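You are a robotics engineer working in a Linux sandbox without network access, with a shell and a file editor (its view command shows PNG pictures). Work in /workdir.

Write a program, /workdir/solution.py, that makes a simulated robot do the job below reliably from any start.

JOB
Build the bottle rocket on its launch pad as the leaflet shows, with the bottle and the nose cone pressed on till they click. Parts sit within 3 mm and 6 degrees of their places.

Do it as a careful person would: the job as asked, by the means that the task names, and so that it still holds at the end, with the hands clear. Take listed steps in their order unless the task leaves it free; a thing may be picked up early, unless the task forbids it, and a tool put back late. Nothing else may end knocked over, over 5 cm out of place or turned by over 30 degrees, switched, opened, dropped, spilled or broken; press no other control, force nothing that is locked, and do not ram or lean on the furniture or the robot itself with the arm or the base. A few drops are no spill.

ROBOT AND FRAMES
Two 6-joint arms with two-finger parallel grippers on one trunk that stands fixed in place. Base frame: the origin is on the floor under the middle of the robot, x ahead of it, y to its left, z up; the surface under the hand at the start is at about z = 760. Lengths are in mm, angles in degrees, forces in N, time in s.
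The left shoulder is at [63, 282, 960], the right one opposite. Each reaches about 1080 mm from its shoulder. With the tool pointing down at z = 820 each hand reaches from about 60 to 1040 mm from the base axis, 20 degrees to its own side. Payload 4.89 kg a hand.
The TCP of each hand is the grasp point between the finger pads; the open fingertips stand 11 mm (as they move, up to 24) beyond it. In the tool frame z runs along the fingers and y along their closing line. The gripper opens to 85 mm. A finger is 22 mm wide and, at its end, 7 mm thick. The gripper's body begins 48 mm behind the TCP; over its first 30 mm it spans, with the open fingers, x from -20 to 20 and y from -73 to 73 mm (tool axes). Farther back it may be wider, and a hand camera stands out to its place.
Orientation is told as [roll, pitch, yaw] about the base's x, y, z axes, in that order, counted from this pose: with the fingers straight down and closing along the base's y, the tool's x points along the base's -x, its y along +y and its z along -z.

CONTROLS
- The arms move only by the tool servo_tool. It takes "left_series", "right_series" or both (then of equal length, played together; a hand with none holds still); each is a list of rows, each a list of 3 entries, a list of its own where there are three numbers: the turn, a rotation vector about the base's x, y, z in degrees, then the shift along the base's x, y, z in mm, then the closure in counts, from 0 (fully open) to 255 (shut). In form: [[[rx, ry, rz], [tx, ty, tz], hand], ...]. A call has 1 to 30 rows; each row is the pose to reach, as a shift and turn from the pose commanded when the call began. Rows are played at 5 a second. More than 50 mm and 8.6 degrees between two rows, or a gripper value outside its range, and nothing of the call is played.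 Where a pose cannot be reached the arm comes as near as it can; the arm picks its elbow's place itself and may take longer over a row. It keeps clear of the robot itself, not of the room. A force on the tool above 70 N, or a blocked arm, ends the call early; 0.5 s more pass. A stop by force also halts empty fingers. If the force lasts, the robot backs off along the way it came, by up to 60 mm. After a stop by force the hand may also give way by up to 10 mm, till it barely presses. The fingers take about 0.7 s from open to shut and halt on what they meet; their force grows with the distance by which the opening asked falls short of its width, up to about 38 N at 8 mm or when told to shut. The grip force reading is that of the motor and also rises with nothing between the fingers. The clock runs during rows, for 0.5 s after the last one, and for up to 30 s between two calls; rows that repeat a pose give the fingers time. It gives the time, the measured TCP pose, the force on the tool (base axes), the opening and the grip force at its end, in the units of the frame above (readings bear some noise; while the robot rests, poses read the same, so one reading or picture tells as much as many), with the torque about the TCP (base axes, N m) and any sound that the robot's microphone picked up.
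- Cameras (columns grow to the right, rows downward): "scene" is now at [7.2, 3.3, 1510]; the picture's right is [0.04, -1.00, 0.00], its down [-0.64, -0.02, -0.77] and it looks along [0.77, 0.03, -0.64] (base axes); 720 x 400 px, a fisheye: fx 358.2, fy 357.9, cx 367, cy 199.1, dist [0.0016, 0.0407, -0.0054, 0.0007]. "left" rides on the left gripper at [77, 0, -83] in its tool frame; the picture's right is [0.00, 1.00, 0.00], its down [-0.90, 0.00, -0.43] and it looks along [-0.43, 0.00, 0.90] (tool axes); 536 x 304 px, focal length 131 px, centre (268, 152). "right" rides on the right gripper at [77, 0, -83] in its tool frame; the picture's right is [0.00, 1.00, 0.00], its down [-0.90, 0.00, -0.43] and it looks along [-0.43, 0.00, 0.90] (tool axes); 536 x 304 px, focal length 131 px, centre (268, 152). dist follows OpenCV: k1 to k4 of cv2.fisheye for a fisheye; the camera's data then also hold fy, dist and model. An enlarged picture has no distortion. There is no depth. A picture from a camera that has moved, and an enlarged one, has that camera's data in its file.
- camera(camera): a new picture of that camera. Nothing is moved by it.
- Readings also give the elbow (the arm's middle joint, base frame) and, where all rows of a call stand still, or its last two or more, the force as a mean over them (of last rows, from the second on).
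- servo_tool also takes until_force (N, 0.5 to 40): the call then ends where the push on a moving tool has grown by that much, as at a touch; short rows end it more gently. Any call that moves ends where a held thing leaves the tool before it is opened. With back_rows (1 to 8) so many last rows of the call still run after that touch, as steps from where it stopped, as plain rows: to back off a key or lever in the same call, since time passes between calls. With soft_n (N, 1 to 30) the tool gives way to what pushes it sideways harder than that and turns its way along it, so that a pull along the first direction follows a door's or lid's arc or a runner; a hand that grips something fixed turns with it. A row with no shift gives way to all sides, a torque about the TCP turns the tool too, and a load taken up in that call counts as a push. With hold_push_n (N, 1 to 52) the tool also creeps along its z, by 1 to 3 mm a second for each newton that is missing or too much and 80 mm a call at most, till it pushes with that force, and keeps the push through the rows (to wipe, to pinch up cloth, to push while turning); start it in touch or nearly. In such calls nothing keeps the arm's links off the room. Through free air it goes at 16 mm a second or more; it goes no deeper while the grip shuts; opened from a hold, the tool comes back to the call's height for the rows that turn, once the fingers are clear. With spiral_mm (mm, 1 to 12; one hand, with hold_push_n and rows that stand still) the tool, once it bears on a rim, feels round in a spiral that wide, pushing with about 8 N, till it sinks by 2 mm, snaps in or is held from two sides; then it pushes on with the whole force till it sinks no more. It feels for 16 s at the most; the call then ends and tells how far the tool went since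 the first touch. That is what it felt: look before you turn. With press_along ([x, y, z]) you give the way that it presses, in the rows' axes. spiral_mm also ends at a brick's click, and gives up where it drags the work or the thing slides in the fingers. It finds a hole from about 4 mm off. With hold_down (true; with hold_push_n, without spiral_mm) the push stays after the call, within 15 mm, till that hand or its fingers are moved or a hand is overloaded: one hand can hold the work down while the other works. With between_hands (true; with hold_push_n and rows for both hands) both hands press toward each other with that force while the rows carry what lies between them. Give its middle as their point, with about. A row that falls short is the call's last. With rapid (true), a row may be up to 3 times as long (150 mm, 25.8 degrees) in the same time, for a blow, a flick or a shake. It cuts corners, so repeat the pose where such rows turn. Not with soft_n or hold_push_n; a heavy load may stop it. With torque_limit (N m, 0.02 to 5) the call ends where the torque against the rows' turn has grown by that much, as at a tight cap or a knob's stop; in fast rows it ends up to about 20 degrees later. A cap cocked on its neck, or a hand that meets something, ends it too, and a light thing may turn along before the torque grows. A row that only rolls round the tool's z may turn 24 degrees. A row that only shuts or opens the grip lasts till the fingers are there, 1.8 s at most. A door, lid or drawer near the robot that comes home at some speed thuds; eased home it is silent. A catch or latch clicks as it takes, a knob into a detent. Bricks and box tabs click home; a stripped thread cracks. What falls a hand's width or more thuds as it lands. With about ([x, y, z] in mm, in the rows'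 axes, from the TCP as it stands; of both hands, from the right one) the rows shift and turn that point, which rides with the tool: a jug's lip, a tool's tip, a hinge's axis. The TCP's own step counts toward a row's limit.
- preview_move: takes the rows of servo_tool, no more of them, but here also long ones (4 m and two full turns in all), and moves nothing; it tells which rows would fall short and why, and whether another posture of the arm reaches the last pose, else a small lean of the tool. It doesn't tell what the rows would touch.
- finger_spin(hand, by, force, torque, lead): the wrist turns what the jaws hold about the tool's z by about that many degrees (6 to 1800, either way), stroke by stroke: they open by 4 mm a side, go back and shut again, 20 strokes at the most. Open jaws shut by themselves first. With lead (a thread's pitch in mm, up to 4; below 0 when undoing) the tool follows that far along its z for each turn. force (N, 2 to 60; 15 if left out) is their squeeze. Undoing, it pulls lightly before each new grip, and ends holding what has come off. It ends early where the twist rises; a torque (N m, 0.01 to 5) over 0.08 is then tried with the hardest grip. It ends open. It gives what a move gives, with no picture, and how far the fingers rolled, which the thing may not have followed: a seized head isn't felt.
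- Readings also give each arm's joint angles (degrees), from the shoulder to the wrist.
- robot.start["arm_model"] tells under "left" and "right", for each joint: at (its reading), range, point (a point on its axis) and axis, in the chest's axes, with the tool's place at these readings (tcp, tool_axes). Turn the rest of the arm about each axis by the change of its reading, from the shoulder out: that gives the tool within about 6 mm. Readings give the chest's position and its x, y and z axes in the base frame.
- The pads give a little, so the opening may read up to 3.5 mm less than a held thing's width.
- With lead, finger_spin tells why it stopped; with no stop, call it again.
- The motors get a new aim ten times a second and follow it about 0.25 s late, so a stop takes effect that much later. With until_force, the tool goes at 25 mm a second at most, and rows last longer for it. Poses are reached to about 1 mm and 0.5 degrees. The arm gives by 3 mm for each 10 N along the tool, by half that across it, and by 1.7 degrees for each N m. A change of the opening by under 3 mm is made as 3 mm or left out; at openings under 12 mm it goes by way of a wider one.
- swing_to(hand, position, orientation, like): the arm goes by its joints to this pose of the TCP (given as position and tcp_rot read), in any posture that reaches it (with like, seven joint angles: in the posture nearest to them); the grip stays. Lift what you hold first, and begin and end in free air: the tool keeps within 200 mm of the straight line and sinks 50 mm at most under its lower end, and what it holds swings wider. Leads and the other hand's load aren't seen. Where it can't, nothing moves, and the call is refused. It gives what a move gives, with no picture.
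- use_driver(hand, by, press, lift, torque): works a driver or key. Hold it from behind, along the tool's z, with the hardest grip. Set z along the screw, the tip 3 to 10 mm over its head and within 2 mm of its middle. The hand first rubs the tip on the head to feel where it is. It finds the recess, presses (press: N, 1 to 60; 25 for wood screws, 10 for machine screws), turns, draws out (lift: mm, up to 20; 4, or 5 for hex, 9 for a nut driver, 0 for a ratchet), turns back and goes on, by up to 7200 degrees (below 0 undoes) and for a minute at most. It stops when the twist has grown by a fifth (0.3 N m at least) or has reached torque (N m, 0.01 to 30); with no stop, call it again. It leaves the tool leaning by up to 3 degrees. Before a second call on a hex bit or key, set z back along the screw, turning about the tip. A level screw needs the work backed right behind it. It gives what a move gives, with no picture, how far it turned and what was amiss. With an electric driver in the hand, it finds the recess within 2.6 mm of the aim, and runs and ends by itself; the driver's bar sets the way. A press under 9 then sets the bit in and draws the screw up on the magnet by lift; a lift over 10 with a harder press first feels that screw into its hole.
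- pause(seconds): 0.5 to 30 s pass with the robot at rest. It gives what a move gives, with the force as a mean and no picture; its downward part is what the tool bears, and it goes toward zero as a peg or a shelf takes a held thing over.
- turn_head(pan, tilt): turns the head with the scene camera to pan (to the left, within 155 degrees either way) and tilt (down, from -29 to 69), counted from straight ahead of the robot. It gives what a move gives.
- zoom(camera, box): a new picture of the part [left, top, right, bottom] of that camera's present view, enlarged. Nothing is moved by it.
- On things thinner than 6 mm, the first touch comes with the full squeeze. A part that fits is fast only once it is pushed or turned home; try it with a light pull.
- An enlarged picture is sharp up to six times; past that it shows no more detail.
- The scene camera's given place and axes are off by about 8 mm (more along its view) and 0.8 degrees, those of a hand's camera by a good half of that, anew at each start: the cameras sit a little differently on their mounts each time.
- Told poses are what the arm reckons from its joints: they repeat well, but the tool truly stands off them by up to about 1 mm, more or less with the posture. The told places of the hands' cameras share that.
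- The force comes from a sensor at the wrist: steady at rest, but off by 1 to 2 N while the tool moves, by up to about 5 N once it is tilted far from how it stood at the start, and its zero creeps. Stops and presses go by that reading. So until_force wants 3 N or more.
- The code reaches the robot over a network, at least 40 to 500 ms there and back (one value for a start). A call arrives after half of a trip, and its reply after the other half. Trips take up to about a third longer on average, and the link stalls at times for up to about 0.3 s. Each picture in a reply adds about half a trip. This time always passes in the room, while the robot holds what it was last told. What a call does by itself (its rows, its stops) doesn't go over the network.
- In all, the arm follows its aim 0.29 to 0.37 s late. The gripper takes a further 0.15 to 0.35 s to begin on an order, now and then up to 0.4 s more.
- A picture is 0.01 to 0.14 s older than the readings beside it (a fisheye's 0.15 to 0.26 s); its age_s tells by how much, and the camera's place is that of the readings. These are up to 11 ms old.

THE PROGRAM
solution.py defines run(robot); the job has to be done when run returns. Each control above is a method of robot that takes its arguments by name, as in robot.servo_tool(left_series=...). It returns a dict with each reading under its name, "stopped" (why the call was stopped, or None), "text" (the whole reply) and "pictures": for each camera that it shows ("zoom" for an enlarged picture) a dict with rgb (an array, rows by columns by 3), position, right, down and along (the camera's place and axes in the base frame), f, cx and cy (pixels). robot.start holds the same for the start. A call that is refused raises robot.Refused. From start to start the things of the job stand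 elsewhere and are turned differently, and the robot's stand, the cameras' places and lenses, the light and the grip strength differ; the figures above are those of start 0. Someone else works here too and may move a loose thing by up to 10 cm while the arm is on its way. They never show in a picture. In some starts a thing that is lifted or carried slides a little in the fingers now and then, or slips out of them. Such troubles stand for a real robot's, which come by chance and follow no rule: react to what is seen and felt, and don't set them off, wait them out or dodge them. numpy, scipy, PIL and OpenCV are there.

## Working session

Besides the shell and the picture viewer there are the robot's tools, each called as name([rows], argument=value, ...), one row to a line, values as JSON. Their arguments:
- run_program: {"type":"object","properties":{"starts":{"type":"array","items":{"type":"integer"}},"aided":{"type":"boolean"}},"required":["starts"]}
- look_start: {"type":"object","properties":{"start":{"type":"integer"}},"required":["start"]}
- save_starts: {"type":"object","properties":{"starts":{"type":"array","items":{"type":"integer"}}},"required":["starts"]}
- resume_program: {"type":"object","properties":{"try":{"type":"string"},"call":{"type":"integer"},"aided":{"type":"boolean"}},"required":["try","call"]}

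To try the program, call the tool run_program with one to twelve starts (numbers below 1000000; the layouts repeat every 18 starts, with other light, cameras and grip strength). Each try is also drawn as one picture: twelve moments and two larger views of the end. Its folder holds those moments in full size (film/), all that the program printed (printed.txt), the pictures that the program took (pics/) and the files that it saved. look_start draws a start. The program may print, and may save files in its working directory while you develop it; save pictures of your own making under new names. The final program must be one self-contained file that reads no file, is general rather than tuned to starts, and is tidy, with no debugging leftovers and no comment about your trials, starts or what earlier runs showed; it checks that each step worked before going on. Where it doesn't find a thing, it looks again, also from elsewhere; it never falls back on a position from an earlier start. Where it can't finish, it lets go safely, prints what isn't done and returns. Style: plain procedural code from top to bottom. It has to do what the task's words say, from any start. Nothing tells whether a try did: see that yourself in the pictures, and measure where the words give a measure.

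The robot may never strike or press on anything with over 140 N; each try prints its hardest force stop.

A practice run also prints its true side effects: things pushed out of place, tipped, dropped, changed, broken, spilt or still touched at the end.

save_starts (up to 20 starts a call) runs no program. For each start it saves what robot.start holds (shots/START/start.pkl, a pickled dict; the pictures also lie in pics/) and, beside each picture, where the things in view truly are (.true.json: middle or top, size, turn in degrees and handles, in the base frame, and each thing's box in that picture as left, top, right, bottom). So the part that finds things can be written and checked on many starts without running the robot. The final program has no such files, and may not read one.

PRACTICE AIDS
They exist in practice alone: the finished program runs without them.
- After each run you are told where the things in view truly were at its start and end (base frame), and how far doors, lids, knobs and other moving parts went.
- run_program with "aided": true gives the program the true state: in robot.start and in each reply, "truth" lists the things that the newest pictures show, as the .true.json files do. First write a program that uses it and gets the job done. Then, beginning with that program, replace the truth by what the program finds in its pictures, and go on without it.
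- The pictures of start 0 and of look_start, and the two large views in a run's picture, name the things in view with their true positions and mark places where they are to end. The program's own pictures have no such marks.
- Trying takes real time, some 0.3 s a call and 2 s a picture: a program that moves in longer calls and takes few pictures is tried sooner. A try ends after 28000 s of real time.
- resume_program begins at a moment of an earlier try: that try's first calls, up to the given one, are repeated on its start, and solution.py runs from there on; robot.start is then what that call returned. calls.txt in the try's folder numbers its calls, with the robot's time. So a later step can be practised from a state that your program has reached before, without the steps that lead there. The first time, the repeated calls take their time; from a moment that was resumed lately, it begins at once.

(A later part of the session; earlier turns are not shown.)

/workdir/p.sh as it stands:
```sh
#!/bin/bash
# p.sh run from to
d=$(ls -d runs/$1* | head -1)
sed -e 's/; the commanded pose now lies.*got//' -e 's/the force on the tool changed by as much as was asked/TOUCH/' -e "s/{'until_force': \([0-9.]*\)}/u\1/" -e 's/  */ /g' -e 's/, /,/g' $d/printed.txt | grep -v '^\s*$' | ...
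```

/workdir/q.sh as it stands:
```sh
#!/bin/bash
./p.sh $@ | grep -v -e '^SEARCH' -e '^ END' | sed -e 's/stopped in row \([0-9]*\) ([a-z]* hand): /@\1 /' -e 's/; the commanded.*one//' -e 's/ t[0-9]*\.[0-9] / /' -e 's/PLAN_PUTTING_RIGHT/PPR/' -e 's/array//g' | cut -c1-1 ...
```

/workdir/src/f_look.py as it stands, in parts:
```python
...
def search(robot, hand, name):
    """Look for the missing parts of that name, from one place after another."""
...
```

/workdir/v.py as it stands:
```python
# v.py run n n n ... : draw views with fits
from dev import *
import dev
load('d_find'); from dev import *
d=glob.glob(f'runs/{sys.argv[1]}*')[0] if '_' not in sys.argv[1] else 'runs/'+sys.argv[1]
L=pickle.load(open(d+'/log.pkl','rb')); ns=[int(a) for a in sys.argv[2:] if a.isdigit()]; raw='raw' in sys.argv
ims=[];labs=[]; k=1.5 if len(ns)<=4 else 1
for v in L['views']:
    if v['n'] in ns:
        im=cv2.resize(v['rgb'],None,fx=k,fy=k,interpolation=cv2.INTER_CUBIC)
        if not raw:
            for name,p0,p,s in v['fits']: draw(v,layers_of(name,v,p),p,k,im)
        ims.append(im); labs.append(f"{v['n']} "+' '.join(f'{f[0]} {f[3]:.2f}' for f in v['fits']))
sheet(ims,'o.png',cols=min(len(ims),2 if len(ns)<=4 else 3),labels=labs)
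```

run_program(starts=[13,15,16,17,0,4], aided=true)

```text
start 13: the program ran to its end; ended at 630 s after 285 calls; force stops 0; side effects: none; picture: runs/032_start13/film.png
truly, at the start (base frame, mm): launch pad middle [757.0, -19.0, 802.0], turned -101.0 degrees; fin collar middle [717.0, 205.0, 791.0], turned -90.0 degrees; rocket fin middle [802.0, 265.0, 800.0], turned 0.0 degrees; rocket fin middle [802.0, 225.0, 800.0], turned 0.0 degrees; rocket fin middle [802.0, 185.0, 800.0], turned 0.0 degrees; rocket fin middle [802.0, 145.0, 800.0], turned 0.0 degrees; rocket bottle middle [835.0, -206.0, 794.0], turned 32.0 degrees; nose cone middle [728.0, -167.0, 805.0], turned -90.0 degrees; short bottle sleeve middle [725.0, 405.0, 804.0], turned -90.0 degrees; rocket second parts board middle [760.0, -205.0, 772.0], turned -90.0 degrees; rocket first parts board middle [760.0, 205.0, 770.0], turned -90.0 degrees; glue gun switch middle [765.0, -416.0, 846.0], turned to -12.0 degrees (shut -12.0, open 12.0); tall bottle sleeve middle [725.0, 535.0, 817.0], turned -90.0 degrees; plain bank tube middle [855.0, 410.0, 810.0], turned -90.0 degrees; hot glue stick middle [765.0, -486.0, 865.0], turned 0.0 degrees; hot glue gun middle [765.0, -446.0, 815.0], turned 90.0 degrees
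truly, at the end (base frame, mm): launch pad middle [756.0, -19.0, 802.0], turned -101.0 degrees; fin collar middle [755.0, -19.0, 812.0], turned -90.0 degrees; rocket fin middle [755.0, 29.0, 824.0], turned 90.0 degrees; rocket fin middle [802.0, 225.0, 800.0], turned 0.0 degrees; rocket fin middle [755.0, -67.0, 824.0], turned -90.0 degrees; rocket fin middle [802.0, 145.0, 800.0], turned 0.0 degrees; rocket bottle middle [831.0, -205.0, 794.0], turned 33.0 degrees; nose cone middle [722.0, -170.0, 805.0], turned -89.0 degrees; short bottle sleeve middle [725.0, 405.0, 804.0], turned -90.0 degrees; glue gun switch middle [765.0, -416.0, 846.0], turned to -12.0 degrees (shut -12.0, open 12.0); hot glue gun middle [765.0, -446.0, 815.0], turned 90.0 degrees; glue gun trigger middle [765.0, -455.0, 804.0], slid to -0.0 (shut 0.0, open 10.0); tall bottle sleeve middle [725.0, 535.0, 817.0], turned -90.0 degrees; rocket second parts board middle [756.0, -206.0, 772.0], turned -89.0 degrees; rocket first parts board middle [760.0, 205.0, 770.0], turned -90.0 degrees; plain bank tube middle [855.0, 410.0, 810.0], turned -90.0 degrees
truly, parts that move: glue gun switch turns from -12 (shut) to 12 (open) degrees: -12 at the start, -12 to -12 on the way, -12 at the end; glue gun trigger slides from 0 (shut) to 10 (open) mm: -0 at the start, -0 to -0 on the way, -0 at the end
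                                                                                                                                                                                                                                                                                                                                                                                                                                                                                                                                                                                                                                                                                                                                                                                                                                                                                                                                                                                                                                                                                                                                                                                                                                                                                                                                                                                                                                                                                                                                                                                                                                                                                                                                                                                                                                                                                                                                                                                                                                                                                                                                                                                                                                                                                                                                                                                                                                                              END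 ['red fin on the right'] 285 <col z921#29> seat!#35 DROP#82 thud, thud#82 <red z943#83> drag#91 <red z922#174> seat!#180 drag#193

start 15: the program ran to its end; ended at 494 s after 236 calls; force stops 0; side effects: none; picture: runs/032_start15/film.png
truly, at the start (base frame, mm): launch pad middle [718.0, 24.0, 802.0], turned -81.0 degrees; fin collar middle [662.0, 222.0, 791.0], turned -95.0 degrees; rocket fin middle [751.0, 275.0, 800.0], turned -5.0 degrees; rocket fin middle [748.0, 235.0, 800.0], turned -5.0 degrees; rocket fin middle [744.0, 195.0, 800.0], turned -5.0 degrees; rocket fin middle [741.0, 155.0, 800.0], turned -5.0 degrees; rocket bottle middle [775.0, -178.0, 794.0], turned -32.0 degrees; nose cone middle [676.0, -192.0, 805.0], turned -89.0 degrees; short bottle sleeve middle [675.0, 405.0, 804.0], turned -90.0 degrees; rocket first parts board middle [704.0, 219.0, 770.0], turned -95.0 degrees; tall bottle sleeve middle [675.0, 535.0, 817.0], turned -90.0 degrees; plain bank tube middle [805.0, 410.0, 810.0], turned -90.0 degrees; rocket second parts board middle [708.0, -230.0, 772.0], turned -89.0 degrees; slotted card lid middle [805.0, 540.0, 767.0], turned -90.0 degrees; glue gun switch middle [715.0, -416.0, 846.0], turned to -12.0 degrees (shut -12.0, open 12.0); card ear middle [928.0, 490.0, 783.0], turned -75.0 degrees
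truly, at the end (base frame, mm): launch pad middle [718.0, 24.0, 802.0], turned -81.0 degrees; fin collar middle [718.0, 23.0, 812.0], turned -89.0 degrees; rocket fin middle [717.0, 71.0, 824.0], turned 91.0 degrees; rocket fin middle [748.0, 235.0, 800.0], turned -5.0 degrees; rocket fin middle [718.0, -25.0, 824.0], turned -89.0 degrees; rocket fin middle [741.0, 155.0, 800.0], turned -5.0 degrees; rocket bottle middle [775.0, -178.0, 794.0], turned -32.0 degrees; nose cone middle [676.0, -192.0, 805.0], turned -89.0 degrees; short bottle sleeve middle [675.0, 405.0, 804.0], turned -90.0 degrees; glue gun switch middle [715.0, -416.0, 846.0], turned to -12.0 degrees (shut -12.0, open 12.0); hot glue gun middle [715.0, -446.0, 815.0], turned 90.0 degrees; glue gun trigger middle [715.0, -455.0, 804.0], slid to -0.0 (shut 0.0, open 10.0); tall bottle sleeve middle [675.0, 535.0, 817.0], turned -90.0 degrees; rocket second parts board middle [708.0, -230.0, 772.0], turned -89.0 degrees; rocket first parts board middle [704.0, 219.0, 770.0], turned -95.0 degrees; plain bank tube middle [805.0, 410.0, 810.0], turned -90.0 degrees
truly, parts that move: glue gun switch turns from -12 (shut) to 12 (open) degrees: -12 at the start, -12 to -12 on the way, -12 at the end; glue gun trigger slides from 0 (shut) to 10 (open) mm: -0 at the start, -0 to -0 on the way, -0 at the end
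                                                                                                                                                                                                                                                                                                                                                                                                                                                                                                                                                                                                                                                                                                                                                                                                                                                                                                                                                                                                                                                                                                                                                                                                                                                                                                                                                                                                                                                                                                                                                                                                                                                                                                                                                                                                                                                                                                                                                                                                                                                                                                                                                                                                                                                                                                                                                                                                                                                                                    END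 ['red fin on the right'] 236 <col z921#29> <red z921#49> seat!#55 drag#62 take!#80 <red z922#178> seat!#184

start 16: the program ran to its end; ended at 921 s after 467 calls; force stops 0; side effects: none; picture: runs/032_start16/film.png
truly, at the start (base frame, mm): launch pad middle [746.0, 123.0, 802.0], turned -97.0 degrees; fin collar middle [717.0, 305.0, 791.0], turned -90.0 degrees; rocket fin middle [802.0, 365.0, 800.0], turned 0.0 degrees; rocket fin middle [802.0, 325.0, 800.0], turned 0.0 degrees; rocket fin middle [802.0, 285.0, 800.0], turned 0.0 degrees; rocket fin middle [802.0, 245.0, 800.0], turned 0.0 degrees; rocket bottle middle [798.0, -59.0, 794.0], turned 170.0 degrees; nose cone middle [724.0, -72.0, 805.0], turned -94.0 degrees; short bottle sleeve middle [725.0, 505.0, 804.0], turned -90.0 degrees; tall bottle sleeve middle [725.0, 635.0, 817.0], turned -90.0 degrees; glue gun switch middle [765.0, -316.0, 846.0], turned to -12.0 degrees (shut -12.0, open 12.0); rocket second parts board middle [753.0, -112.0, 772.0], turned -94.0 degrees; plain bank tube middle [855.0, 510.0, 810.0], turned -90.0 degrees; hot glue stick middle [765.0, -386.0, 865.0], turned 0.0 degrees; rocket first parts board middle [760.0, 305.0, 770.0], turned -90.0 degrees; hot glue gun middle [765.0, -346.0, 815.0], turned 90.0 degrees
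truly, at the end (base frame, mm): launch pad middle [746.0, 123.0, 802.0], turned -97.0 degrees; fin collar middle [746.0, 123.0, 812.0], turned 179.0 degrees; rocket fin middle [747.0, 171.0, 824.0], turned 89.0 degrees; rocket fin middle [777.0, 339.0, 800.0], turned -5.0 degrees; rocket fin middle [745.0, 75.0, 824.0], turned -91.0 degrees; rocket fin middle [788.0, 258.0, 800.0], turned -5.0 degrees; rocket bottle middle [798.0, -59.0, 794.0], turned 170.0 degrees; nose cone middle [724.0, -72.0, 805.0], turned -94.0 degrees; hot glue stick middle [765.0, -386.0, 865.0], turned 0.0 degrees; glue gun switch middle [765.0, -316.0, 846.0], turned to -12.0 degrees (shut -12.0, open 12.0); hot glue gun middle [765.0, -346.0, 815.0], turned 90.0 degrees; glue gun trigger middle [765.0, -355.0, 804.0], slid to -0.0 (shut 0.0, open 10.0); rocket first parts board middle [752.0, 321.0, 770.0], turned -95.0 degrees; short bottle sleeve middle [725.0, 505.0, 804.0], turned -90.0 degrees; rocket second parts board middle [753.0, -112.0, 772.0], turned -94.0 degrees; hot glue stick middle [877.0, -345.0, 813.0], turned 61.0 degrees
truly, parts that move: glue gun switch turns from -12 (shut) to 12 (open) degrees: -12 at the start, -12 to -12 on the way, -12 at the end; glue gun trigger slides from 0 (shut) to 10 (open) mm: -0 at the start, -0 to -0 on the way, -0 at the end
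                                                                                                                                                                                                                                                                                                                                                                                                                                                                                                                                                                                                                                                                                                                                                                                                                                                                                                                                                                                                                                                                                                                                                                                                                                                                                                                                                                                                                                                                                                                                                                                                                                                                                                                                                                                                                                                                                                                                                                                                                                                                                                                                                                                                                                                                                                                                                    END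 ['red fin on the right'] 467 <col z922#29> seat!#35 <red z922#89> seat!#95 drag#108 take!#126 take!#141 take!#154 take!#169 take!#187 take!#206 DROP#222 take!#225 take!#237 take!#303 take!#313 <red z920#357> seat!#363 drag#376 red7#453

start 17: the program ran to its end; ended at 717 s after 351 calls; force stops 0; side effects: none; picture: runs/032_start17/film.png
truly, at the start (base frame, mm): launch pad middle [854.0, 35.0, 802.0], turned -107.0 degrees; fin collar middle [818.0, 284.0, 791.0], turned -164.0 degrees; rocket fin middle [898.0, 324.0, 800.0], turned 4.0 degrees; rocket fin middle [901.0, 284.0, 800.0], turned 4.0 degrees; rocket fin middle [903.0, 244.0, 800.0], turned 4.0 degrees; rocket fin middle [906.0, 204.0, 800.0], turned 4.0 degrees; rocket bottle middle [857.0, -222.0, 795.0], turned 81.0 degrees; nose cone middle [820.0, -122.0, 805.0], turned -86.0 degrees; glue gun switch middle [865.0, -366.0, 846.0], turned to -12.0 degrees (shut -12.0, open 12.0); short bottle sleeve middle [825.0, 455.0, 804.0], turned -90.0 degrees; hot glue stick middle [865.0, -436.0, 865.0], turned 0.0 degrees; rocket first parts board middle [860.0, 262.0, 770.0], turned -86.0 degrees; hot glue gun middle [865.0, -396.0, 815.0], turned 90.0 degrees; glue gun trigger middle [865.0, -405.0, 804.0], slid to -0.0 (shut 0.0, open 10.0); rocket second parts board middle [855.0, -158.0, 772.0], turned -86.0 degrees; tall bottle sleeve middle [825.0, 585.0, 817.0], turned -90.0 degrees
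truly, at the end (base frame, mm): launch pad middle [854.0, 35.0, 802.0], turned -107.0 degrees; fin collar middle [854.0, 35.0, 812.0], turned 179.0 degrees; rocket fin middle [855.0, 83.0, 824.0], turned 89.0 degrees; rocket fin middle [903.0, 284.0, 800.0], turned 0.0 degrees; rocket fin middle [854.0, -13.0, 824.0], turned -90.0 degrees; rocket fin middle [905.0, 204.0, 800.0], turned 0.0 degrees; rocket bottle middle [857.0, -222.0, 795.0], turned 81.0 degrees; nose cone middle [820.0, -122.0, 805.0], turned -86.0 degrees; glue gun switch middle [865.0, -366.0, 846.0], turned to -12.0 degrees (shut -12.0, open 12.0); short bottle sleeve middle [825.0, 455.0, 804.0], turned -90.0 degrees; hot glue stick middle [865.0, -436.0, 865.0], turned 0.0 degrees; hot glue gun middle [865.0, -396.0, 815.0], turned 90.0 degrees; glue gun trigger middle [865.0, -405.0, 804.0], slid to -0.0 (shut 0.0, open 10.0); rocket first parts board middle [862.0, 263.0, 770.0], turned -90.0 degrees; tall bottle sleeve middle [825.0, 585.0, 817.0], turned -90.0 degrees; rocket second parts board middle [855.0, -158.0, 772.0], turned -86.0 degrees
truly, parts that move: glue gun switch turns from -12 (shut) to 12 (open) degrees: -12 at the start, -12 to -12 on the way, -12 at the end; glue gun trigger slides from 0 (shut) to 10 (open) mm: -0 at the start, -0 to -0 on the way, -0 at the end
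                                                                                                                                                                                                                                                                                                                                                                                                                                                                                                                                                                                                                                                                                                                                                                                                                                                                                                                                                                                                                                                                                                                                                                                                                                                                                                                                                                                                                                                                                                                                                                                                                                                                                                                                                                                                                                                                                                                                                                                                                                                                                                                                                                                                                                                                                                                                                                                                                                             END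 ['red fin on the right'] 351 take!#21 <col z922#41> <red z920#61> seat!#67 drag#80 <red z922#189> seat!#195 drag#208 take!#231 take!#246 take!#261

start 0: the program ran to its end; ended at 929 s after 417 calls; force stops 0; side effects: none; picture: runs/032_start0/film.png
truly, at the start (base frame, mm): launch pad middle [871.0, 57.0, 802.0], turned -82.0 degrees; fin collar middle [811.0, 206.0, 791.0], turned 140.0 degrees; rocket fin middle [881.0, 324.0, 800.0], turned 5.0 degrees; rocket fin middle [884.0, 284.0, 800.0], turned 5.0 degrees; rocket fin middle [888.0, 244.0, 800.0], turned 5.0 degrees; rocket fin middle [891.0, 204.0, 800.0], turned 5.0 degrees; rocket bottle middle [839.0, -219.0, 794.0], turned 4.0 degrees; nose cone middle [828.0, -117.0, 805.0], turned -90.0 degrees; short bottle sleeve middle [825.0, 455.0, 804.0], turned -90.0 degrees; rocket first parts board middle [845.0, 260.0, 770.0], turned -85.0 degrees; tall bottle sleeve middle [825.0, 585.0, 817.0], turned -90.0 degrees; plain bank tube middle [955.0, 460.0, 810.0], turned -90.0 degrees; glue gun switch middle [865.0, -366.0, 846.0], turned to -12.0 degrees (shut -12.0, open 12.0)
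truly, at the end (base frame, mm): launch pad middle [871.0, 57.0, 802.0], turned -82.0 degrees; fin collar middle [871.0, 56.0, 812.0], turned 2.0 degrees; rocket fin middle [870.0, 104.0, 824.0], turned 92.0 degrees; rocket fin middle [879.0, 288.0, 800.0], turned 3.0 degrees; rocket fin middle [873.0, 9.0, 824.0], turned -88.0 degrees; rocket fin middle [883.0, 208.0, 800.0], turned 3.0 degrees; rocket bottle middle [838.0, -219.0, 794.0], turned 6.0 degrees; nose cone middle [825.0, -117.0, 805.0], turned -90.0 degrees; glue gun switch middle [865.0, -366.0, 846.0], turned to -12.0 degrees (shut -12.0, open 12.0); short bottle sleeve middle [825.0, 455.0, 804.0], turned -90.0 degrees; hot glue gun middle [865.0, -396.0, 815.0], turned 90.0 degrees; glue gun trigger middle [865.0, -405.0, 804.0], slid to -0.0 (shut 0.0, open 10.0); rocket first parts board middle [839.0, 265.0, 770.0], turned -87.0 degrees; tall bottle sleeve middle [825.0, 585.0, 817.0], turned -90.0 degrees; rocket second parts board middle [860.0, -155.0, 772.0], turned -90.0 degrees
truly, parts that move: glue gun switch turns from -12 (shut) to 12 (open) degrees: -12 at the start, -12 to -12 on the way, -12 at the end; glue gun trigger slides from 0 (shut) to 10 (open) mm: -0 at the start, -0 to -0 on the way, -0 at the end
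                                                                                                                                                                                                                                                                                                                                                                                                                                                                                                                                                                                                                                                                                                                                                                                                                                                                                                                                                                                                                                                                                                                                                                                                                                                                                                                                                                                                                                                                                                                                                                                                                                                                                                                                                                                                                                                                                                                                                                                                                                                                                                                                                                                                                                                                                                                                                                                                                                   END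 ['red fin on the right'] 417 <col z921#29> seat!#35 take!#52 take!#68 take!#81 <red z922#161> seat!#167 drag#180 take!#200 <red z923#299> seat!#305 drag#318

start 4: the program ran to its end; ended at 1018 s after 492 calls; force stops 0; side effects: none; picture: runs/032_start4/film.png
truly, at the start (base frame, mm): launch pad middle [790.0, 39.0, 802.0], turned -78.0 degrees; fin collar middle [765.0, 229.0, 791.0], turned -83.0 degrees; rocket fin middle [842.0, 299.0, 800.0], turned 7.0 degrees; rocket fin middle [847.0, 260.0, 800.0], turned 7.0 degrees; rocket fin middle [851.0, 220.0, 800.0], turned 7.0 degrees; rocket fin middle [856.0, 180.0, 800.0], turned 7.0 degrees; rocket bottle middle [853.0, -205.0, 842.0], turned -86.0 degrees; nose cone middle [781.0, -130.0, 805.0], turned -86.0 degrees; short bottle sleeve middle [775.0, 455.0, 804.0], turned -90.0 degrees; rocket first parts board middle [808.0, 235.0, 770.0], turned -83.0 degrees; rocket second parts board middle [816.0, -165.0, 772.0], turned -86.0 degrees; glue gun switch middle [815.0, -366.0, 846.0], turned to -12.0 degrees (shut -12.0, open 12.0); tall bottle sleeve middle [775.0, 585.0, 817.0], turned -90.0 degrees
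truly, at the end (base frame, mm): launch pad middle [790.0, 39.0, 802.0], turned -78.0 degrees; fin collar middle [790.0, 39.0, 812.0], turned -89.0 degrees; rocket fin middle [806.0, -55.0, 766.0], turned 132.0 degrees; rocket fin middle [847.0, 260.0, 800.0], turned 7.0 degrees; rocket fin middle [790.0, 87.0, 824.0], turned 91.0 degrees; rocket fin middle [856.0, 180.0, 800.0], turned 7.0 degrees; rocket bottle middle [838.0, -217.0, 842.0], turned -80.0 degrees; nose cone middle [761.0, -154.0, 805.0], turned -82.0 degrees; glue gun switch middle [815.0, -366.0, 846.0], turned to -12.0 degrees (shut -12.0, open 12.0); hot glue stick middle [815.0, -436.0, 865.0], turned 0.0 degrees; short bottle sleeve middle [775.0, 455.0, 804.0], turned -90.0 degrees; hot glue gun middle [815.0, -396.0, 815.0], turned 90.0 degrees; glue gun trigger middle [815.0, -405.0, 804.0], slid to -0.0 (shut 0.0, open 10.0); rocket first parts board middle [808.0, 235.0, 770.0], turned -83.0 degrees; rocket second parts board middle [796.0, -182.0, 772.0], turned -80.0 degrees; tall bottle sleeve middle [775.0, 585.0, 817.0], turned -90.0 degrees
truly, parts that move: glue gun switch turns from -12 (shut) to 12 (open) degrees: -12 at the start, -12 to -12 on the way, -12 at the end; glue gun trigger slides from 0 (shut) to 10 (open) mm: -0 at the start, -0 to -0 on the way, -0 at the end
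                                                                                                                                                                                                                                                                                                                                                                                                                                                                                                                                                                                                                                                                                                                                                                                                                                                                                                                                                                                                                                                                                                                                                                                                                                                                                                                                                                                                                                                                                                                                                                                                                                                                                                                                                                                                                                                                                                                                                                                                                                                                                                                                                                                                                                           END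 ['red fin on the left'] 492 <col z921#30> seat!#36 col3#59 col10#63 col6#67 col5#71 thud#92 <red z922#93> seat!#99 take!#148 take!#163 take!#178 <red z921#222> seat!#228 drag#241 drag#254 take!#274 take!#289 take!#304 drag#312 drag#325 drag#338 drag#351 take!#371 take!#387 take!#403 take!#419 take!#435 take!#451 drag#460 drag#473 drag#486
```

```bash
cd /workdir && ./q.sh 032_start4 238 292 | cut -c1-150 | grep -v "^ rest"; for s in 13 15 16 17 0 4; do grep -h "^DRAG \|fallen#" runs/032_start$s/printed.txt | grep -A1 "^DRAG " | grep -v "^--" | cut -c1-120 | head -6; done
```

```text
 #239 l n14 p[838.0,-38.9,918.8] r[-0.1,-17.1,45.0] F[0.8,-0.4,0.2] w84.9/0 
 fallen#238 red fin [826.3 -84.1 777.6 134.3 101.8] ny0.96 share 0.99 err[-0.5 -0. 0.2 0.3] tilt100
PPR left red fin -> None
 #241 l n18 p[520.0,329.3,999.2] r[0.0,0.0,0.2] F[0.8,0.0,-0.6] w84.9/0 
PPR right red fin -> None
DRAG [834.4 -53.2 768.1] [50.8 21. 0. ]
 #242 l n5 p[520.0,329.6,999.2] r[0.0,0.0,0.2] F[0.3,-0.4,-0.6] w0.0/24 
 #243 l n23 p[832.7,-52.6,847.3] r[0.2,-19.8,0.1] F[-0.1,-0.8,0.5] w0.0/25 
 #244 l n30 u3 p[832.7,-53.9,797.7] r[0.2,-20.1,-0.3] F[0.9,-0.9,0.6] w0.0/24 @28 TOUCH 
 #245 l n20 {'hold_push_n': 4} p[888.3,-33.1,785.9] r[0.1,-20.0,-0.3] F[-1.9,-1.2,2.6] w0.0/24 
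 #246 l n7 p[888.8,-32.7,843.6] r[0.2,-20.1,-0.3] F[0.2,-0.4,-0.7] w0.0/25 
DRAG_OUT left red fin -> None
 #247 l n5 p[888.8,-32.7,843.5] r[0.2,-20.1,-0.3] F[0.0,-0.2,-0.5] w85.2/0 
 #248 l n9 p[810.3,-52.6,1037.6] r[-0.1,-15.1,0.1] F[-0.2,-0.1,-0.7] w85.2/0 
 #250 l n8 p[845.2,-65.4,917.7] r[-0.2,-16.8,-45.3] F[0.0,-0.3,-0.7] w85.2/0 
 #252 l n15 p[823.7,-58.9,919.4] r[0.0,-28.9,45.3] F[0.2,-1.1,1.1] w85.2/0 
 fallen#251 red fin [831.4 -82.8 776.4 132.4 100.9] ny0.96 share 0.90 err[-0.2 -0.7 -0.4 0.4] tilt100
PPR left red fin -> None
 #254 l n18 p[519.5,330.1,999.3] r[0.0,-0.2,-0.1] F[0.4,-0.2,0.2] w85.2/0 
PPR right red fin -> None
DRAG [840.6 -52. 767.4] [38.9 38.9 0. ]
 #255 l n5 p[519.6,330.0,999.3] r[0.1,-0.2,-0.1] F[0.5,-0.1,0.0] w0.0/20 
 #256 l n23 p[839.4,-51.9,845.5] r[-0.1,-19.7,0.1] F[0.0,-0.4,-0.1] w0.0/20 
 #257 l n29 u3 p[839.1,-52.0,797.4] r[-0.1,-20.3,0.1] F[0.4,-0.9,0.7] w0.0/20 @27 TOUCH 
 #258 l n20 {'hold_push_n': 4} p[882.2,-13.5,786.2] r[-0.3,-20.2,0.2] F[-2.7,-2.0,5.3] w0.0/20 
 #259 l n7 p[882.8,-13.0,843.7] r[-0.1,-20.3,0.1] F[0.0,-0.3,0.0] w0.0/21 
DRAG_OUT left red fin -> None
 #260 l n5 p[882.8,-13.0,843.7] r[-0.1,-20.3,0.1] F[0.1,-0.5,0.2] w84.9/0 
 #261 l n8 p[816.2,-51.9,1037.4] r[0.1,-15.0,0.0] F[0.5,-0.2,-0.2] w84.9/0 
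 #263 l n8 p[845.6,-59.5,917.5] r[-0.1,-17.1,-44.9] F[0.2,-0.4,-1.1] w84.9/0 
 #265 l n14 p[844.9,-32.7,918.3] r[0.1,-17.0,44.6] F[0.9,0.0,0.7] w84.9/0 
 fallen#264 red fin [833.3 -76.6 774.1 132.7 99.9] ny0.97 share 0.85 err[ 0.2 -0. -1. 0.7] tilt99
PPR left red fin -> (([14.7,18.1,31.5]),([-0.3,-0.9,0. ]),60.0)
 #267 l n5 p[844.9,-32.5,918.4] r[0.1,-17.0,44.6] F[1.0,0.2,0.7] w78.0/0 
 #268 l n16 p[830.4,-2.6,855.3] r[11.6,28.8,136.7] F[-1.1,-0.8,-1.6] w78.0/0 
 #269 l n5 u6 p[837.1,-18.5,825.3] r[11.1,28.7,136.6] F[-0.9,-1.1,-1.2] w78.0/0 
 see#270 red fin [831.8 -77. 773.4 132. 99.4] moved[-1.5 -0.4 -0.8] share 0.99 err[-0.8 -0.5 -1.8 0. ] tilt99
 #271 l n2 p[836.1,-20.5,822.2] r[11.1,29.4,136.1] F[-0.6,-0.9,-1.3] w78.0/0 
 #272 l n11 u5 p[842.2,-32.4,800.2] r[11.0,29.2,136.1] F[-1.0,-1.0,-0.7] w78.0/0 @8 TOUCH 
 see#273 red fin [831.6 -76.7 773. 132.1 99. ] moved[-0.2 0.3 -0.4] share 1.00 err[-1.1 -0.2 -2. 0.1] tilt99
 #274 l n7 p[829.4,-4.4,851.5] r[11.1,29.4,136.1] F[-0.6,-1.3,-1.5] w78.0/0 
TAKE left red fin 60.0 -> False
 #275 l n5 p[829.4,-4.4,851.6] r[11.1,29.4,136.1] F[-0.5,-1.2,-1.5] w84.9/0 
 #276 l n21 p[817.7,-45.0,1037.6] r[0.0,-15.2,-0.4] F[0.3,-0.7,-0.6] w84.9/0 
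 #278 l n8 p[845.6,-59.4,917.9] r[-0.4,-17.0,-45.0] F[-0.3,-0.4,-0.6] w84.9/0 
 #280 l n14 p[845.7,-31.8,918.0] r[0.1,-16.9,45.2] F[0.5,-0.1,0.3] w84.9/0 
 fallen#279 red fin [833.3 -76.5 774.4 132.8 100.2] ny0.97 share 0.78 err[ 0.2 0.1 -0.9 0.8] tilt99
PPR left red fin -> (([14.7,18.1,31.5]),([-0.3,-0.9,0. ]),60.0)
 #282 l n5 p[845.7,-31.6,918.1] r[0.1,-16.9,45.1] F[0.4,0.0,0.6] w78.0/0 
 #283 l n16 p[830.0,-2.8,854.9] r[11.9,28.8,137.0] F[-0.6,-0.6,-1.8] w78.0/0 
 #284 l n5 u6 p[837.4,-17.9,825.5] r[11.5,28.4,136.7] F[-1.0,-0.8,-1.4] w78.0/0 
 see#285 red fin [831.8 -76.8 773.5 132.1 99.7] moved[-1.5 -0.3 -0.9] share 0.99 err[-0.9 -0.4 -1.8 0.1] tilt99
 #286 l n2 p[836.4,-20.0,822.6] r[11.0,29.5,136.0] F[-0.9,-0.6,-1.6] w78.0/0 
 #287 l n11 u5 p[842.3,-32.4,800.3] r[11.0,29.2,135.9] F[-0.6,-1.7,-1.3] w78.0/0 @8 TOUCH 
 see#288 red fin [831.7 -76.9 773.2 132.2 99.3] moved[-0.1 -0.1 -0.2] share 1.00 err[-1. -0.5 -1.9 0.2] tilt99
 #289 l n7 p[829.1,-4.3,851.8] r[11.0,29.4,135.5] F[-0.6,-1.1,-2.0] w78.0/0 
TAKE left red fin 60.0 -> False
 #290 l n5 p[829.1,-4.3,851.8] r[11.0,29.4,135.5] F[-0.6,-1.2,-1.8] w84.9/0 
 #291 l n21 p[817.8,-44.8,1037.7] r[-0.1,-14.7,0.2] F[0.4,-0.2,-0.5] w84.9/0 
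DRAG [621.5 169.6 763.4] [-55.   0.   0.]
    fallen#101 red fin [571.5 137.1 763.7 154.7  89.8] ny1.00 share 0.80 err[-1.   0.4 -1.2 -0.3] tilt90
DRAG [ 728.  -111.3  766.9] [-55.   0.   0.]
    fallen#203 red fin [ 653.4 -129.9  770.8   91.2   90.3] ny0.98 share 0.93 err[-0.1 -0.8 -3.6  0.2] tilt90
DRAG [749.7  96.8 778.9] [ 50.8 -21.    0. ]
    fallen#70 red fin [ 783.5  121.6  764.4 -173.5   90.1] ny-1.00 share 0.85 err[-0.9  0.1 -0.8  0.5] tilt90
DRAG [717.5 249.9 772.5] [-50.8  21.    0. ]
    fallen#118 red fin [634.2 271.1 773.3 -59.9  89.9] ny-1.00 share 0.58 err[ 1.1 -2.1  0.8  0.1] tilt82
DRAG [664.6  94.4 775.5] [-50.8 -21.    0. ]
    fallen#386 red fin [661.6  62.9 765.4  23.2  89.9] ny-0.83 share 0.82 err[ 0.7  0.3  0.9 -0.8] tilt90
DRAG [847.3 220.2 772.2] [-55.   0.   0.]
    fallen#90 red fin [759.8 227.3 773.5 -69.4  90.3] ny-1.00 share 0.98 err[ 0.3 -0.3 -1.  -0.4] tilt90
DRAG [884.7 -51.7 769.8] [50.8 21.   0. ]
    fallen#218 red fin [922.6 -68.4 773.2  91.6  88.7] ny-0.97 share 0.79 err[-0.   1.3 -1.   0.6] tilt90
DRAG [913.3 146.1 766.5] [-50.8  21.    0. ]
    fallen#190 red fin [ 897.4  135.2  763.6 -176.3   79.1] ny0.98 share 1.00 err[ 1.1 -0.  -0.9 -0.3] tilt79
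DRAG [799.9 -39.1 767.1] [-50.8  21.    0. ]
    fallen#328 red fin [741.5 -23.2 765.   45.4  90.7] ny1.00 share 0.92 err[ 0.5 -0.8 -0.5  0.4] tilt90
DRAG [834.4 -53.2 768.1] [50.8 21.   0. ]
    fallen#251 red fin [831.4 -82.8 776.4 132.4 100.9] ny0.96 share 0.90 err[-0.2 -0.7 -0.4  0.4] tilt100
DRAG [840.6 -52.  767.4] [38.9 38.9  0. ]
    fallen#264 red fin [833.3 -76.6 774.1 132.7  99.9] ny0.97 share 0.85 err[ 0.2 -0.  -1.   0.7] tilt99
DRAG [842.2 -46.1 766.6] [50.8 21.   0. ]
    fallen#322 red fin [837.7 -75.4 774.3 131.5  99.7] ny0.97 share 0.78 err[-0.5 -0.1 -1.2  0.5] tilt99
```

```bash
cd /workdir && cat > t20.py <<'EOF'
import sys,re,glob
for d in sorted(glob.glob(f'runs/{sys.argv[1]}*')):
    L=open(d+'/printed.txt').read().split('\n')
    for i,l in enumerate(L):
        if l.startswith('TAKE') and l.endswith('False'):
            j=i
            while not L[j].startswith(('PLAN_',)): j-=1
            k=j
            while k>0 and 'fallen#' not in L[k] and 'rec#' not in L[k]: k-=1
            seg=L[j:i]
            touch=[re.search(r'row (\d+)',x).group(1)+'/'+re.search(r' n(\d+)',x).group(1) for x in seg if 'stopped in row' in x]
            ws=[re.search(r' w([\d.]+)/(\d+)',x).group(0) for x in seg if re.search(r' w([\d.]+)/(\d+)',x)]
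            sh=[re.search(r'share ([\d.]+)',x).group(1) for x in seg if 'see#' in x]
            n=re.search(r'#(\d+)',seg[-1] if '#' in seg[-1] else seg[-2]).group(1)
            print(d[-7:],n,re.sub(' +',' ',L[k].strip())[7:62],'|',re.sub(r'array|[ ()]','',L[j].split('->')[1]),touch,sh,[w for w in ws if not w.endswith('/0')][:2])
EOF
python t20.py 032; python t20.py 029_start3
```

```text
_start0 52 45 collar [ 895.3 -142.7 769. 115. 0. ] ny-0.00 share 0 | [3.7,3.7,31.4],[-0.4,-0.4,-0.8],52.6 [] ['0.04'] []
_start0 68 57 collar [ 895.6 -142.9 769.1 25. 0. ] ny0.00 share 0. | [-3.7,3.7,31.4],[0.4,-0.4,-0.8],52.6 ['3/8'] ['0.94', '0.95'] []
_start0 81 74 collar [ 895.2 -142.5 769. 25. 0. ] ny0.00 share 0.6 | [-3.7,3.7,31.4],[0.4,-0.4,-0.8],52.6 [] ['0.04'] []
_start0 200 190 red fin [ 897.4 135.2 763.6 -176.3 79.1] ny0.98 sha | [23.7,19.6,18.6],[0.,-0.9,-0.4],52.3 [] ['0.67', '0.30'] []
start15 80 70 red fin [ 783.5 121.6 764.4 -173.5 90.1] ny-1.00 sha | [23.7,-19.6,18.6],[0.,0.9,-0.4],52.3 ['6/11'] ['0.64', '0.62'] []
start16 126 118 red fin [634.2 271.1 773.3 -59.9 89.9] ny-1.00 shar | [23.7,-19.6,18.6],[0.,0.9,-0.4],52.3 [] ['0.51'] []
start16 141 131 red fin [634.2 271.3 773.4 -59.8 90. ] ny-1.00 shar | [23.7,-16.8,23.4],[0.,0.6,-0.8],52.3 ['3/11'] ['0.62', '0.70'] []
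start16 154 146 red fin [633.9 271.3 773.3 -59.9 90. ] ny-1.00 shar | [23.7,-19.6,18.6],[0.,0.9,-0.4],52.3 [] ['0.51'] []
start16 169 159 red fin [634.2 271.3 773.3 -59.8 90. ] ny-1.00 shar | [23.7,-16.8,23.4],[0.,0.6,-0.8],52.3 ['4/11'] ['0.62', '0.70'] []
start16 187 174 red fin [633.5 271.1 773.3 -59.9 90. ] ny-1.00 shar | [23.7,-18.6,12.],[0.,1.,0.],52.3 [] ['0.80', '0.64'] []
start16 206 192 red fin [629.6 277. 773.3 -61.4 90. ] ny-1.00 share | [23.7,-18.6,12.],[0.,1.,0.],52.3 [] ['0.59', '0.57'] [' w43.3/1']
start16 225 211 red fin [625.5 282.3 773.4 -58.5 90. ] ny-1.00 shar | [23.7,-19.6,18.6],[0.,0.9,-0.4],52.3 ['5/5'] ['0.83', '0.85'] []
start16 237 230 red fin [620.1 288.1 773.4 -57.4 90. ] ny-1.00 shar | [23.7,-16.8,23.4],[0.,0.6,-0.8],52.3 [] ['0.00'] []
start16 303 267 red fin [584.3 230.1 760. -0.7 0. ] ny-0.00 share 0 | [26.,0.,48.],12 [] ['0.00'] []
start16 313 308 red fin [767.9 300.1 769. -5.8 0. ] ny-0.00 share 0 | [23.7,16.8,23.4],[0.,-0.6,-0.8],52.3 ['4/5'] [] []
start17 21 cone [ 819.5 -121.8 768.9 -0. 0. ] err[-0.5 0.2 -0.1 0. | [0.,0.,36.],12 [] ['0.11'] []
start17 231 218 red fin [922.6 -68.4 773.2 91.6 88.7] ny-0.97 share | [14.7,-18.1,31.5],[-0.3,0.9,0.],60.0 ['11/11', '4/4'] ['0.99', '1.00'] []
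start17 246 236 red fin [920.2 -69.9 773. 94.3 87.3] ny-0.97 share  | [14.7,-18.1,31.5],[-0.3,0.9,0.],60.0 ['11/11'] ['0.99', '0.99'] []
start17 261 251 red fin [919.7 -70.1 773. 94.5 86.6] ny-0.97 share  | [14.7,-18.1,31.5],[-0.3,0.9,0.],60.0 ['11/11'] ['0.98', '0.99'] []
_start4 148 109 red fin [799.8 244.8 769. 92.1 0. ] ny-0.00 share 0 | [21.,0.,48.],12 ['10/11'] ['1.00', '1.00'] []
_start4 163 153 red fin [799.5 244.6 769. 91.3 0. ] ny-0.00 share 0 | [21.,0.,48.],12 ['10/11'] ['1.00', '1.00'] []
_start4 178 168 red fin [799.6 244.8 769. 92. 0. ] ny-0.00 share 0. | [21.,0.,48.],12 ['10/11'] ['1.00', '1.00'] []
_start4 274 264 red fin [833.3 -76.6 774.1 132.7 99.9] ny0.97 share | [14.7,18.1,31.5],[-0.3,-0.9,0.],60.0 ['8/11'] ['0.99', '1.00'] []
_start4 289 279 red fin [833.3 -76.5 774.4 132.8 100.2] ny0.97 shar | [14.7,18.1,31.5],[-0.3,-0.9,0.],60.0 ['8/11'] ['0.99', '1.00'] []
_start4 304 294 red fin [833.1 -77.2 774.3 131.8 100.3] ny0.97 shar | [14.7,18.1,31.5],[-0.3,-0.9,0.],60.0 ['8/11'] ['0.92', '0.96'] []
_start4 371 361 red fin [839. -74.7 774.4 131.3 99.6] ny0.97 share  | [18.3,18.4,16.8],[0.,-1.,0.],53.3 ['6/11'] ['0.98', '0.99'] []
_start4 387 376 red fin [839.1 -74.8 774.1 131.3 99.5] ny0.97 share | [18.3,18.4,16.8],[0.,-1.,0.],53.3 ['6/11'] ['0.99', '1.00'] [' w72.0/1']
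_start4 403 393 red fin [839.2 -74.6 774.1 131.3 99.6] ny0.97 share | [18.3,18.4,16.8],[0.,-1.,0.],53.3 ['6/11'] ['0.98', '0.99'] [' w72.0/1']
_start4 419 408 red fin [839.1 -74.8 774.3 131.3 99.6] ny0.97 share | [18.3,18.4,16.8],[0.,-1.,0.],53.3 ['6/11'] ['0.99', '0.99'] []
_start4 435 425 red fin [839.2 -74.9 773.9 131.3 99.5] ny0.97 share | [18.3,18.4,16.8],[0.,-1.,0.],53.3 ['6/11'] ['0.98', '0.98'] []
_start4 451 440 red fin [839.3 -74.9 774.1 131.3 99.5] ny0.97 share | [18.3,18.4,16.8],[0.,-1.,0.],53.3 ['6/11'] ['0.99', '0.99'] []
_start3 21 cone [ 774.7 -223.8 769. -0. 0. ] err[-1.3 -0.8 0. 0. ] | [0.,0.,36.],12 [] ['0.18'] []
_start3 40 26 collar [ 785.5 176. 769. -104.7 0. ] ny0.00 share 0. | [0.,0.,36.],12 ['4/4'] ['0.81', '0.73'] [' w59.2/29', ' w59.2/28']
_start3 159 145 red fin [743.8 -66.2 760. -85.1 0. ] ny-0.00 share  | [21.,0.,48.],24 ['4/4'] ['1.00', '0.72'] [' w4.8/29', ' w4.8/29']
_start3 273 265 yellow fin [927. -56.8 791.9 175.2 39.9] ny-0.02 sh | [19.9,0.,47.5],[0.3,0.,-1.],4.7 [] ['0.53'] []
_start3 291 281 yellow fin [930.3 -56.6 784. 174.9 28.7] ny-0.01 sh | [19.9,0.,47.5],[0.3,-0.,-1.],4.7 [] ['0.78', '0.46'] []
_start3 309 298 yellow fin [928.1 -56.6 791.9 174.1 39.7] ny-0.04 s | [19.9,0.,47.5],[0.3,0.,-1.],4.7 [] ['0.54', '0.46'] []
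```

```bash
cd /workdir && ./q.sh 032_start16 296 330 | cut -c1-150 | grep -v "^ rest"; python v.py 032_start4 147 144; cp o.png o1.png; python v.py 032_start16 302 306 310;  python - <<'EOF'
from PIL import Image
a,b=Image.open('o1.png'),Image.open('o.png')
c=Image.new('RGB',(max(a.width,b.width),a.height+b.height)); c.paste(a,(0,0)); c.paste(b,(0,a.height)); c.resize((c.width*2//3,c.height*2//3)).save('o.png')
EOF
```

```text
 #296 l n9 p[746.6,166.8,910.2] r[0.1,0.0,89.7] F[0.0,0.0,-0.3] w22.8/0 
SITS red fin on the left [ 0.3 0.3 -1.2] [-0.1 0.7 -0.1] 0.64
SEAT red fin on the left -> True
 #299 r n15 p[519.6,-330.0,999.7] r[0.2,-0.1,0.1] F[-0.3,0.9,-0.6] w85.3/0 
PLAN_STEP left red fin on the right -> (([26.,0.,48.]),12)
 #300 l n14 p[823.3,284.0,898.4] r[0.2,12.2,0.3] F[-0.4,-0.9,0.2] w22.8/0 
 #301 l n5 u6 p[815.2,283.4,864.5] r[0.2,12.2,0.4] F[0.2,-0.9,0.5] w22.8/0 
 see#302 red fin [779.6 283.7 769. 0.1 0. ] moved[-0. 0. 0.] share 0.00 err[ 12.7 -14.3 0. 5.1] tilt0
 #303 l n8 p[828.4,284.1,922.4] r[0.2,12.2,0.4] F[-0.2,-0.9,-0.4] w22.8/0 
TAKE left red fin 4.7 -> False
 #304 l n5 p[828.3,283.6,922.4] r[0.2,11.9,0.1] F[0.1,-1.2,-0.5] w85.3/0 
 #305 l n6 p[773.4,283.7,1037.7] r[-0.2,-15.1,0.1] F[0.3,0.8,-0.3] w85.3/0 
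 #307 l n8 p[807.8,285.8,917.9] r[0.0,-16.8,-44.8] F[0.2,0.8,0.0] w85.3/0 
 #309 l n14 p[808.1,312.0,917.7] r[0.1,-17.0,44.6] F[0.3,0.5,0.5] w85.3/0 
 fallen#308 red fin [767.9 300.1 769. -5.8 0. ] ny-0.00 share 0.70 err[ 0.9 -0.3 0. -0.8] tilt0
PLAN_STEP left red fin on the right -> None
PPR left red fin -> (([23.7,16.8,23.4]),([ 0. ,-0.6,-0.8]),52.3)
 #311 l n5 p[807.8,313.0,917.9] r[0.1,-17.0,44.5] F[0.6,0.7,0.7] w70.4/0 
 #312 l n11 p[798.4,361.4,860.6] r[0.1,35.0,84.6] F[1.2,-0.8,-1.1] w70.4/0 
 #313 l n5 u6 p[796.3,347.0,841.3] r[0.3,35.0,84.2] F[1.4,-0.7,0.0] w70.4/0 @4 TOUCH 
TAKE left red fin 52.3 -> False
 #314 l n5 p[796.2,348.5,840.5] r[0.2,35.0,84.1] F[1.4,-0.4,-1.3] w85.3/0 
 #315 l n15 p[762.1,297.7,1038.2] r[0.0,-15.2,0.1] F[0.2,1.0,-0.2] w85.3/0 
 #317 l n8 p[805.6,284.8,917.3] r[0.0,-16.8,-45.2] F[0.6,1.0,0.1] w85.3/0 
 #319 l n14 p[806.2,311.7,918.4] r[-0.1,-16.9,44.9] F[0.5,0.7,1.0] w85.3/0 
 fallen#318 red fin [767.9 299.8 769. -6. 0. ] ny-0.00 share 0.57 err[ 0.9 -0.7 0. -1. ] tilt0
PLAN_STEP left red fin on the right -> None
PPR left red fin -> (([12.7,0. ,43.3]),([ 0.7,0. ,-0.7]),4.7)
 #321 l n5 p[806.2,311.8,918.4] r[-0.1,-16.9,44.9] F[0.6,0.6,0.8] w22.8/0 
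 #322 l n10 p[722.1,304.6,871.0] r[0.2,-45.2,-6.2] F[1.9,3.0,0.5] w22.8/0 
 #323 l n5 u6 p[746.9,301.9,845.9] r[-0.5,-45.2,-5.6] F[1.3,2.8,0.6] w22.8/0 
 see#324 red fin [766. 300. 769.1 -5.3 0. ] moved[-1.9 0.2 0.1] share 1.00 err[-1. -0.2 0.1 -0.3] tilt0
 #325 l n2 p[745.9,301.9,845.1] r[0.1,-44.7,-5.5] F[1.4,2.7,0.4] w22.8/0 
 #326 l n11 u5 p[779.1,298.6,812.4] r[0.2,-45.1,-5.1] F[1.4,2.9,0.7] w22.8/0 
 see#327 red fin [768.3 299.9 769. -5.7 0. ] moved[ 2.3 -0.1 -0.1] share 0.83 err[ 1.2 -0.5 -0. -0.7] tilt0
 #328 l n2 u5 p[780.7,298.9,812.4] r[0.2,-45.1,-6.2] F[1.2,2.9,0.3] w22.8/0 
 #329 l n5 p[780.7,298.9,812.5] r[-0.5,-45.2,-5.7] F[1.4,2.5,0.7] w9.2/26 
 #330 l n6 p[780.5,298.9,837.1] r[-0.5,-45.2,-5.7] F[1.5,2.6,0.0] w9.2/27 
```

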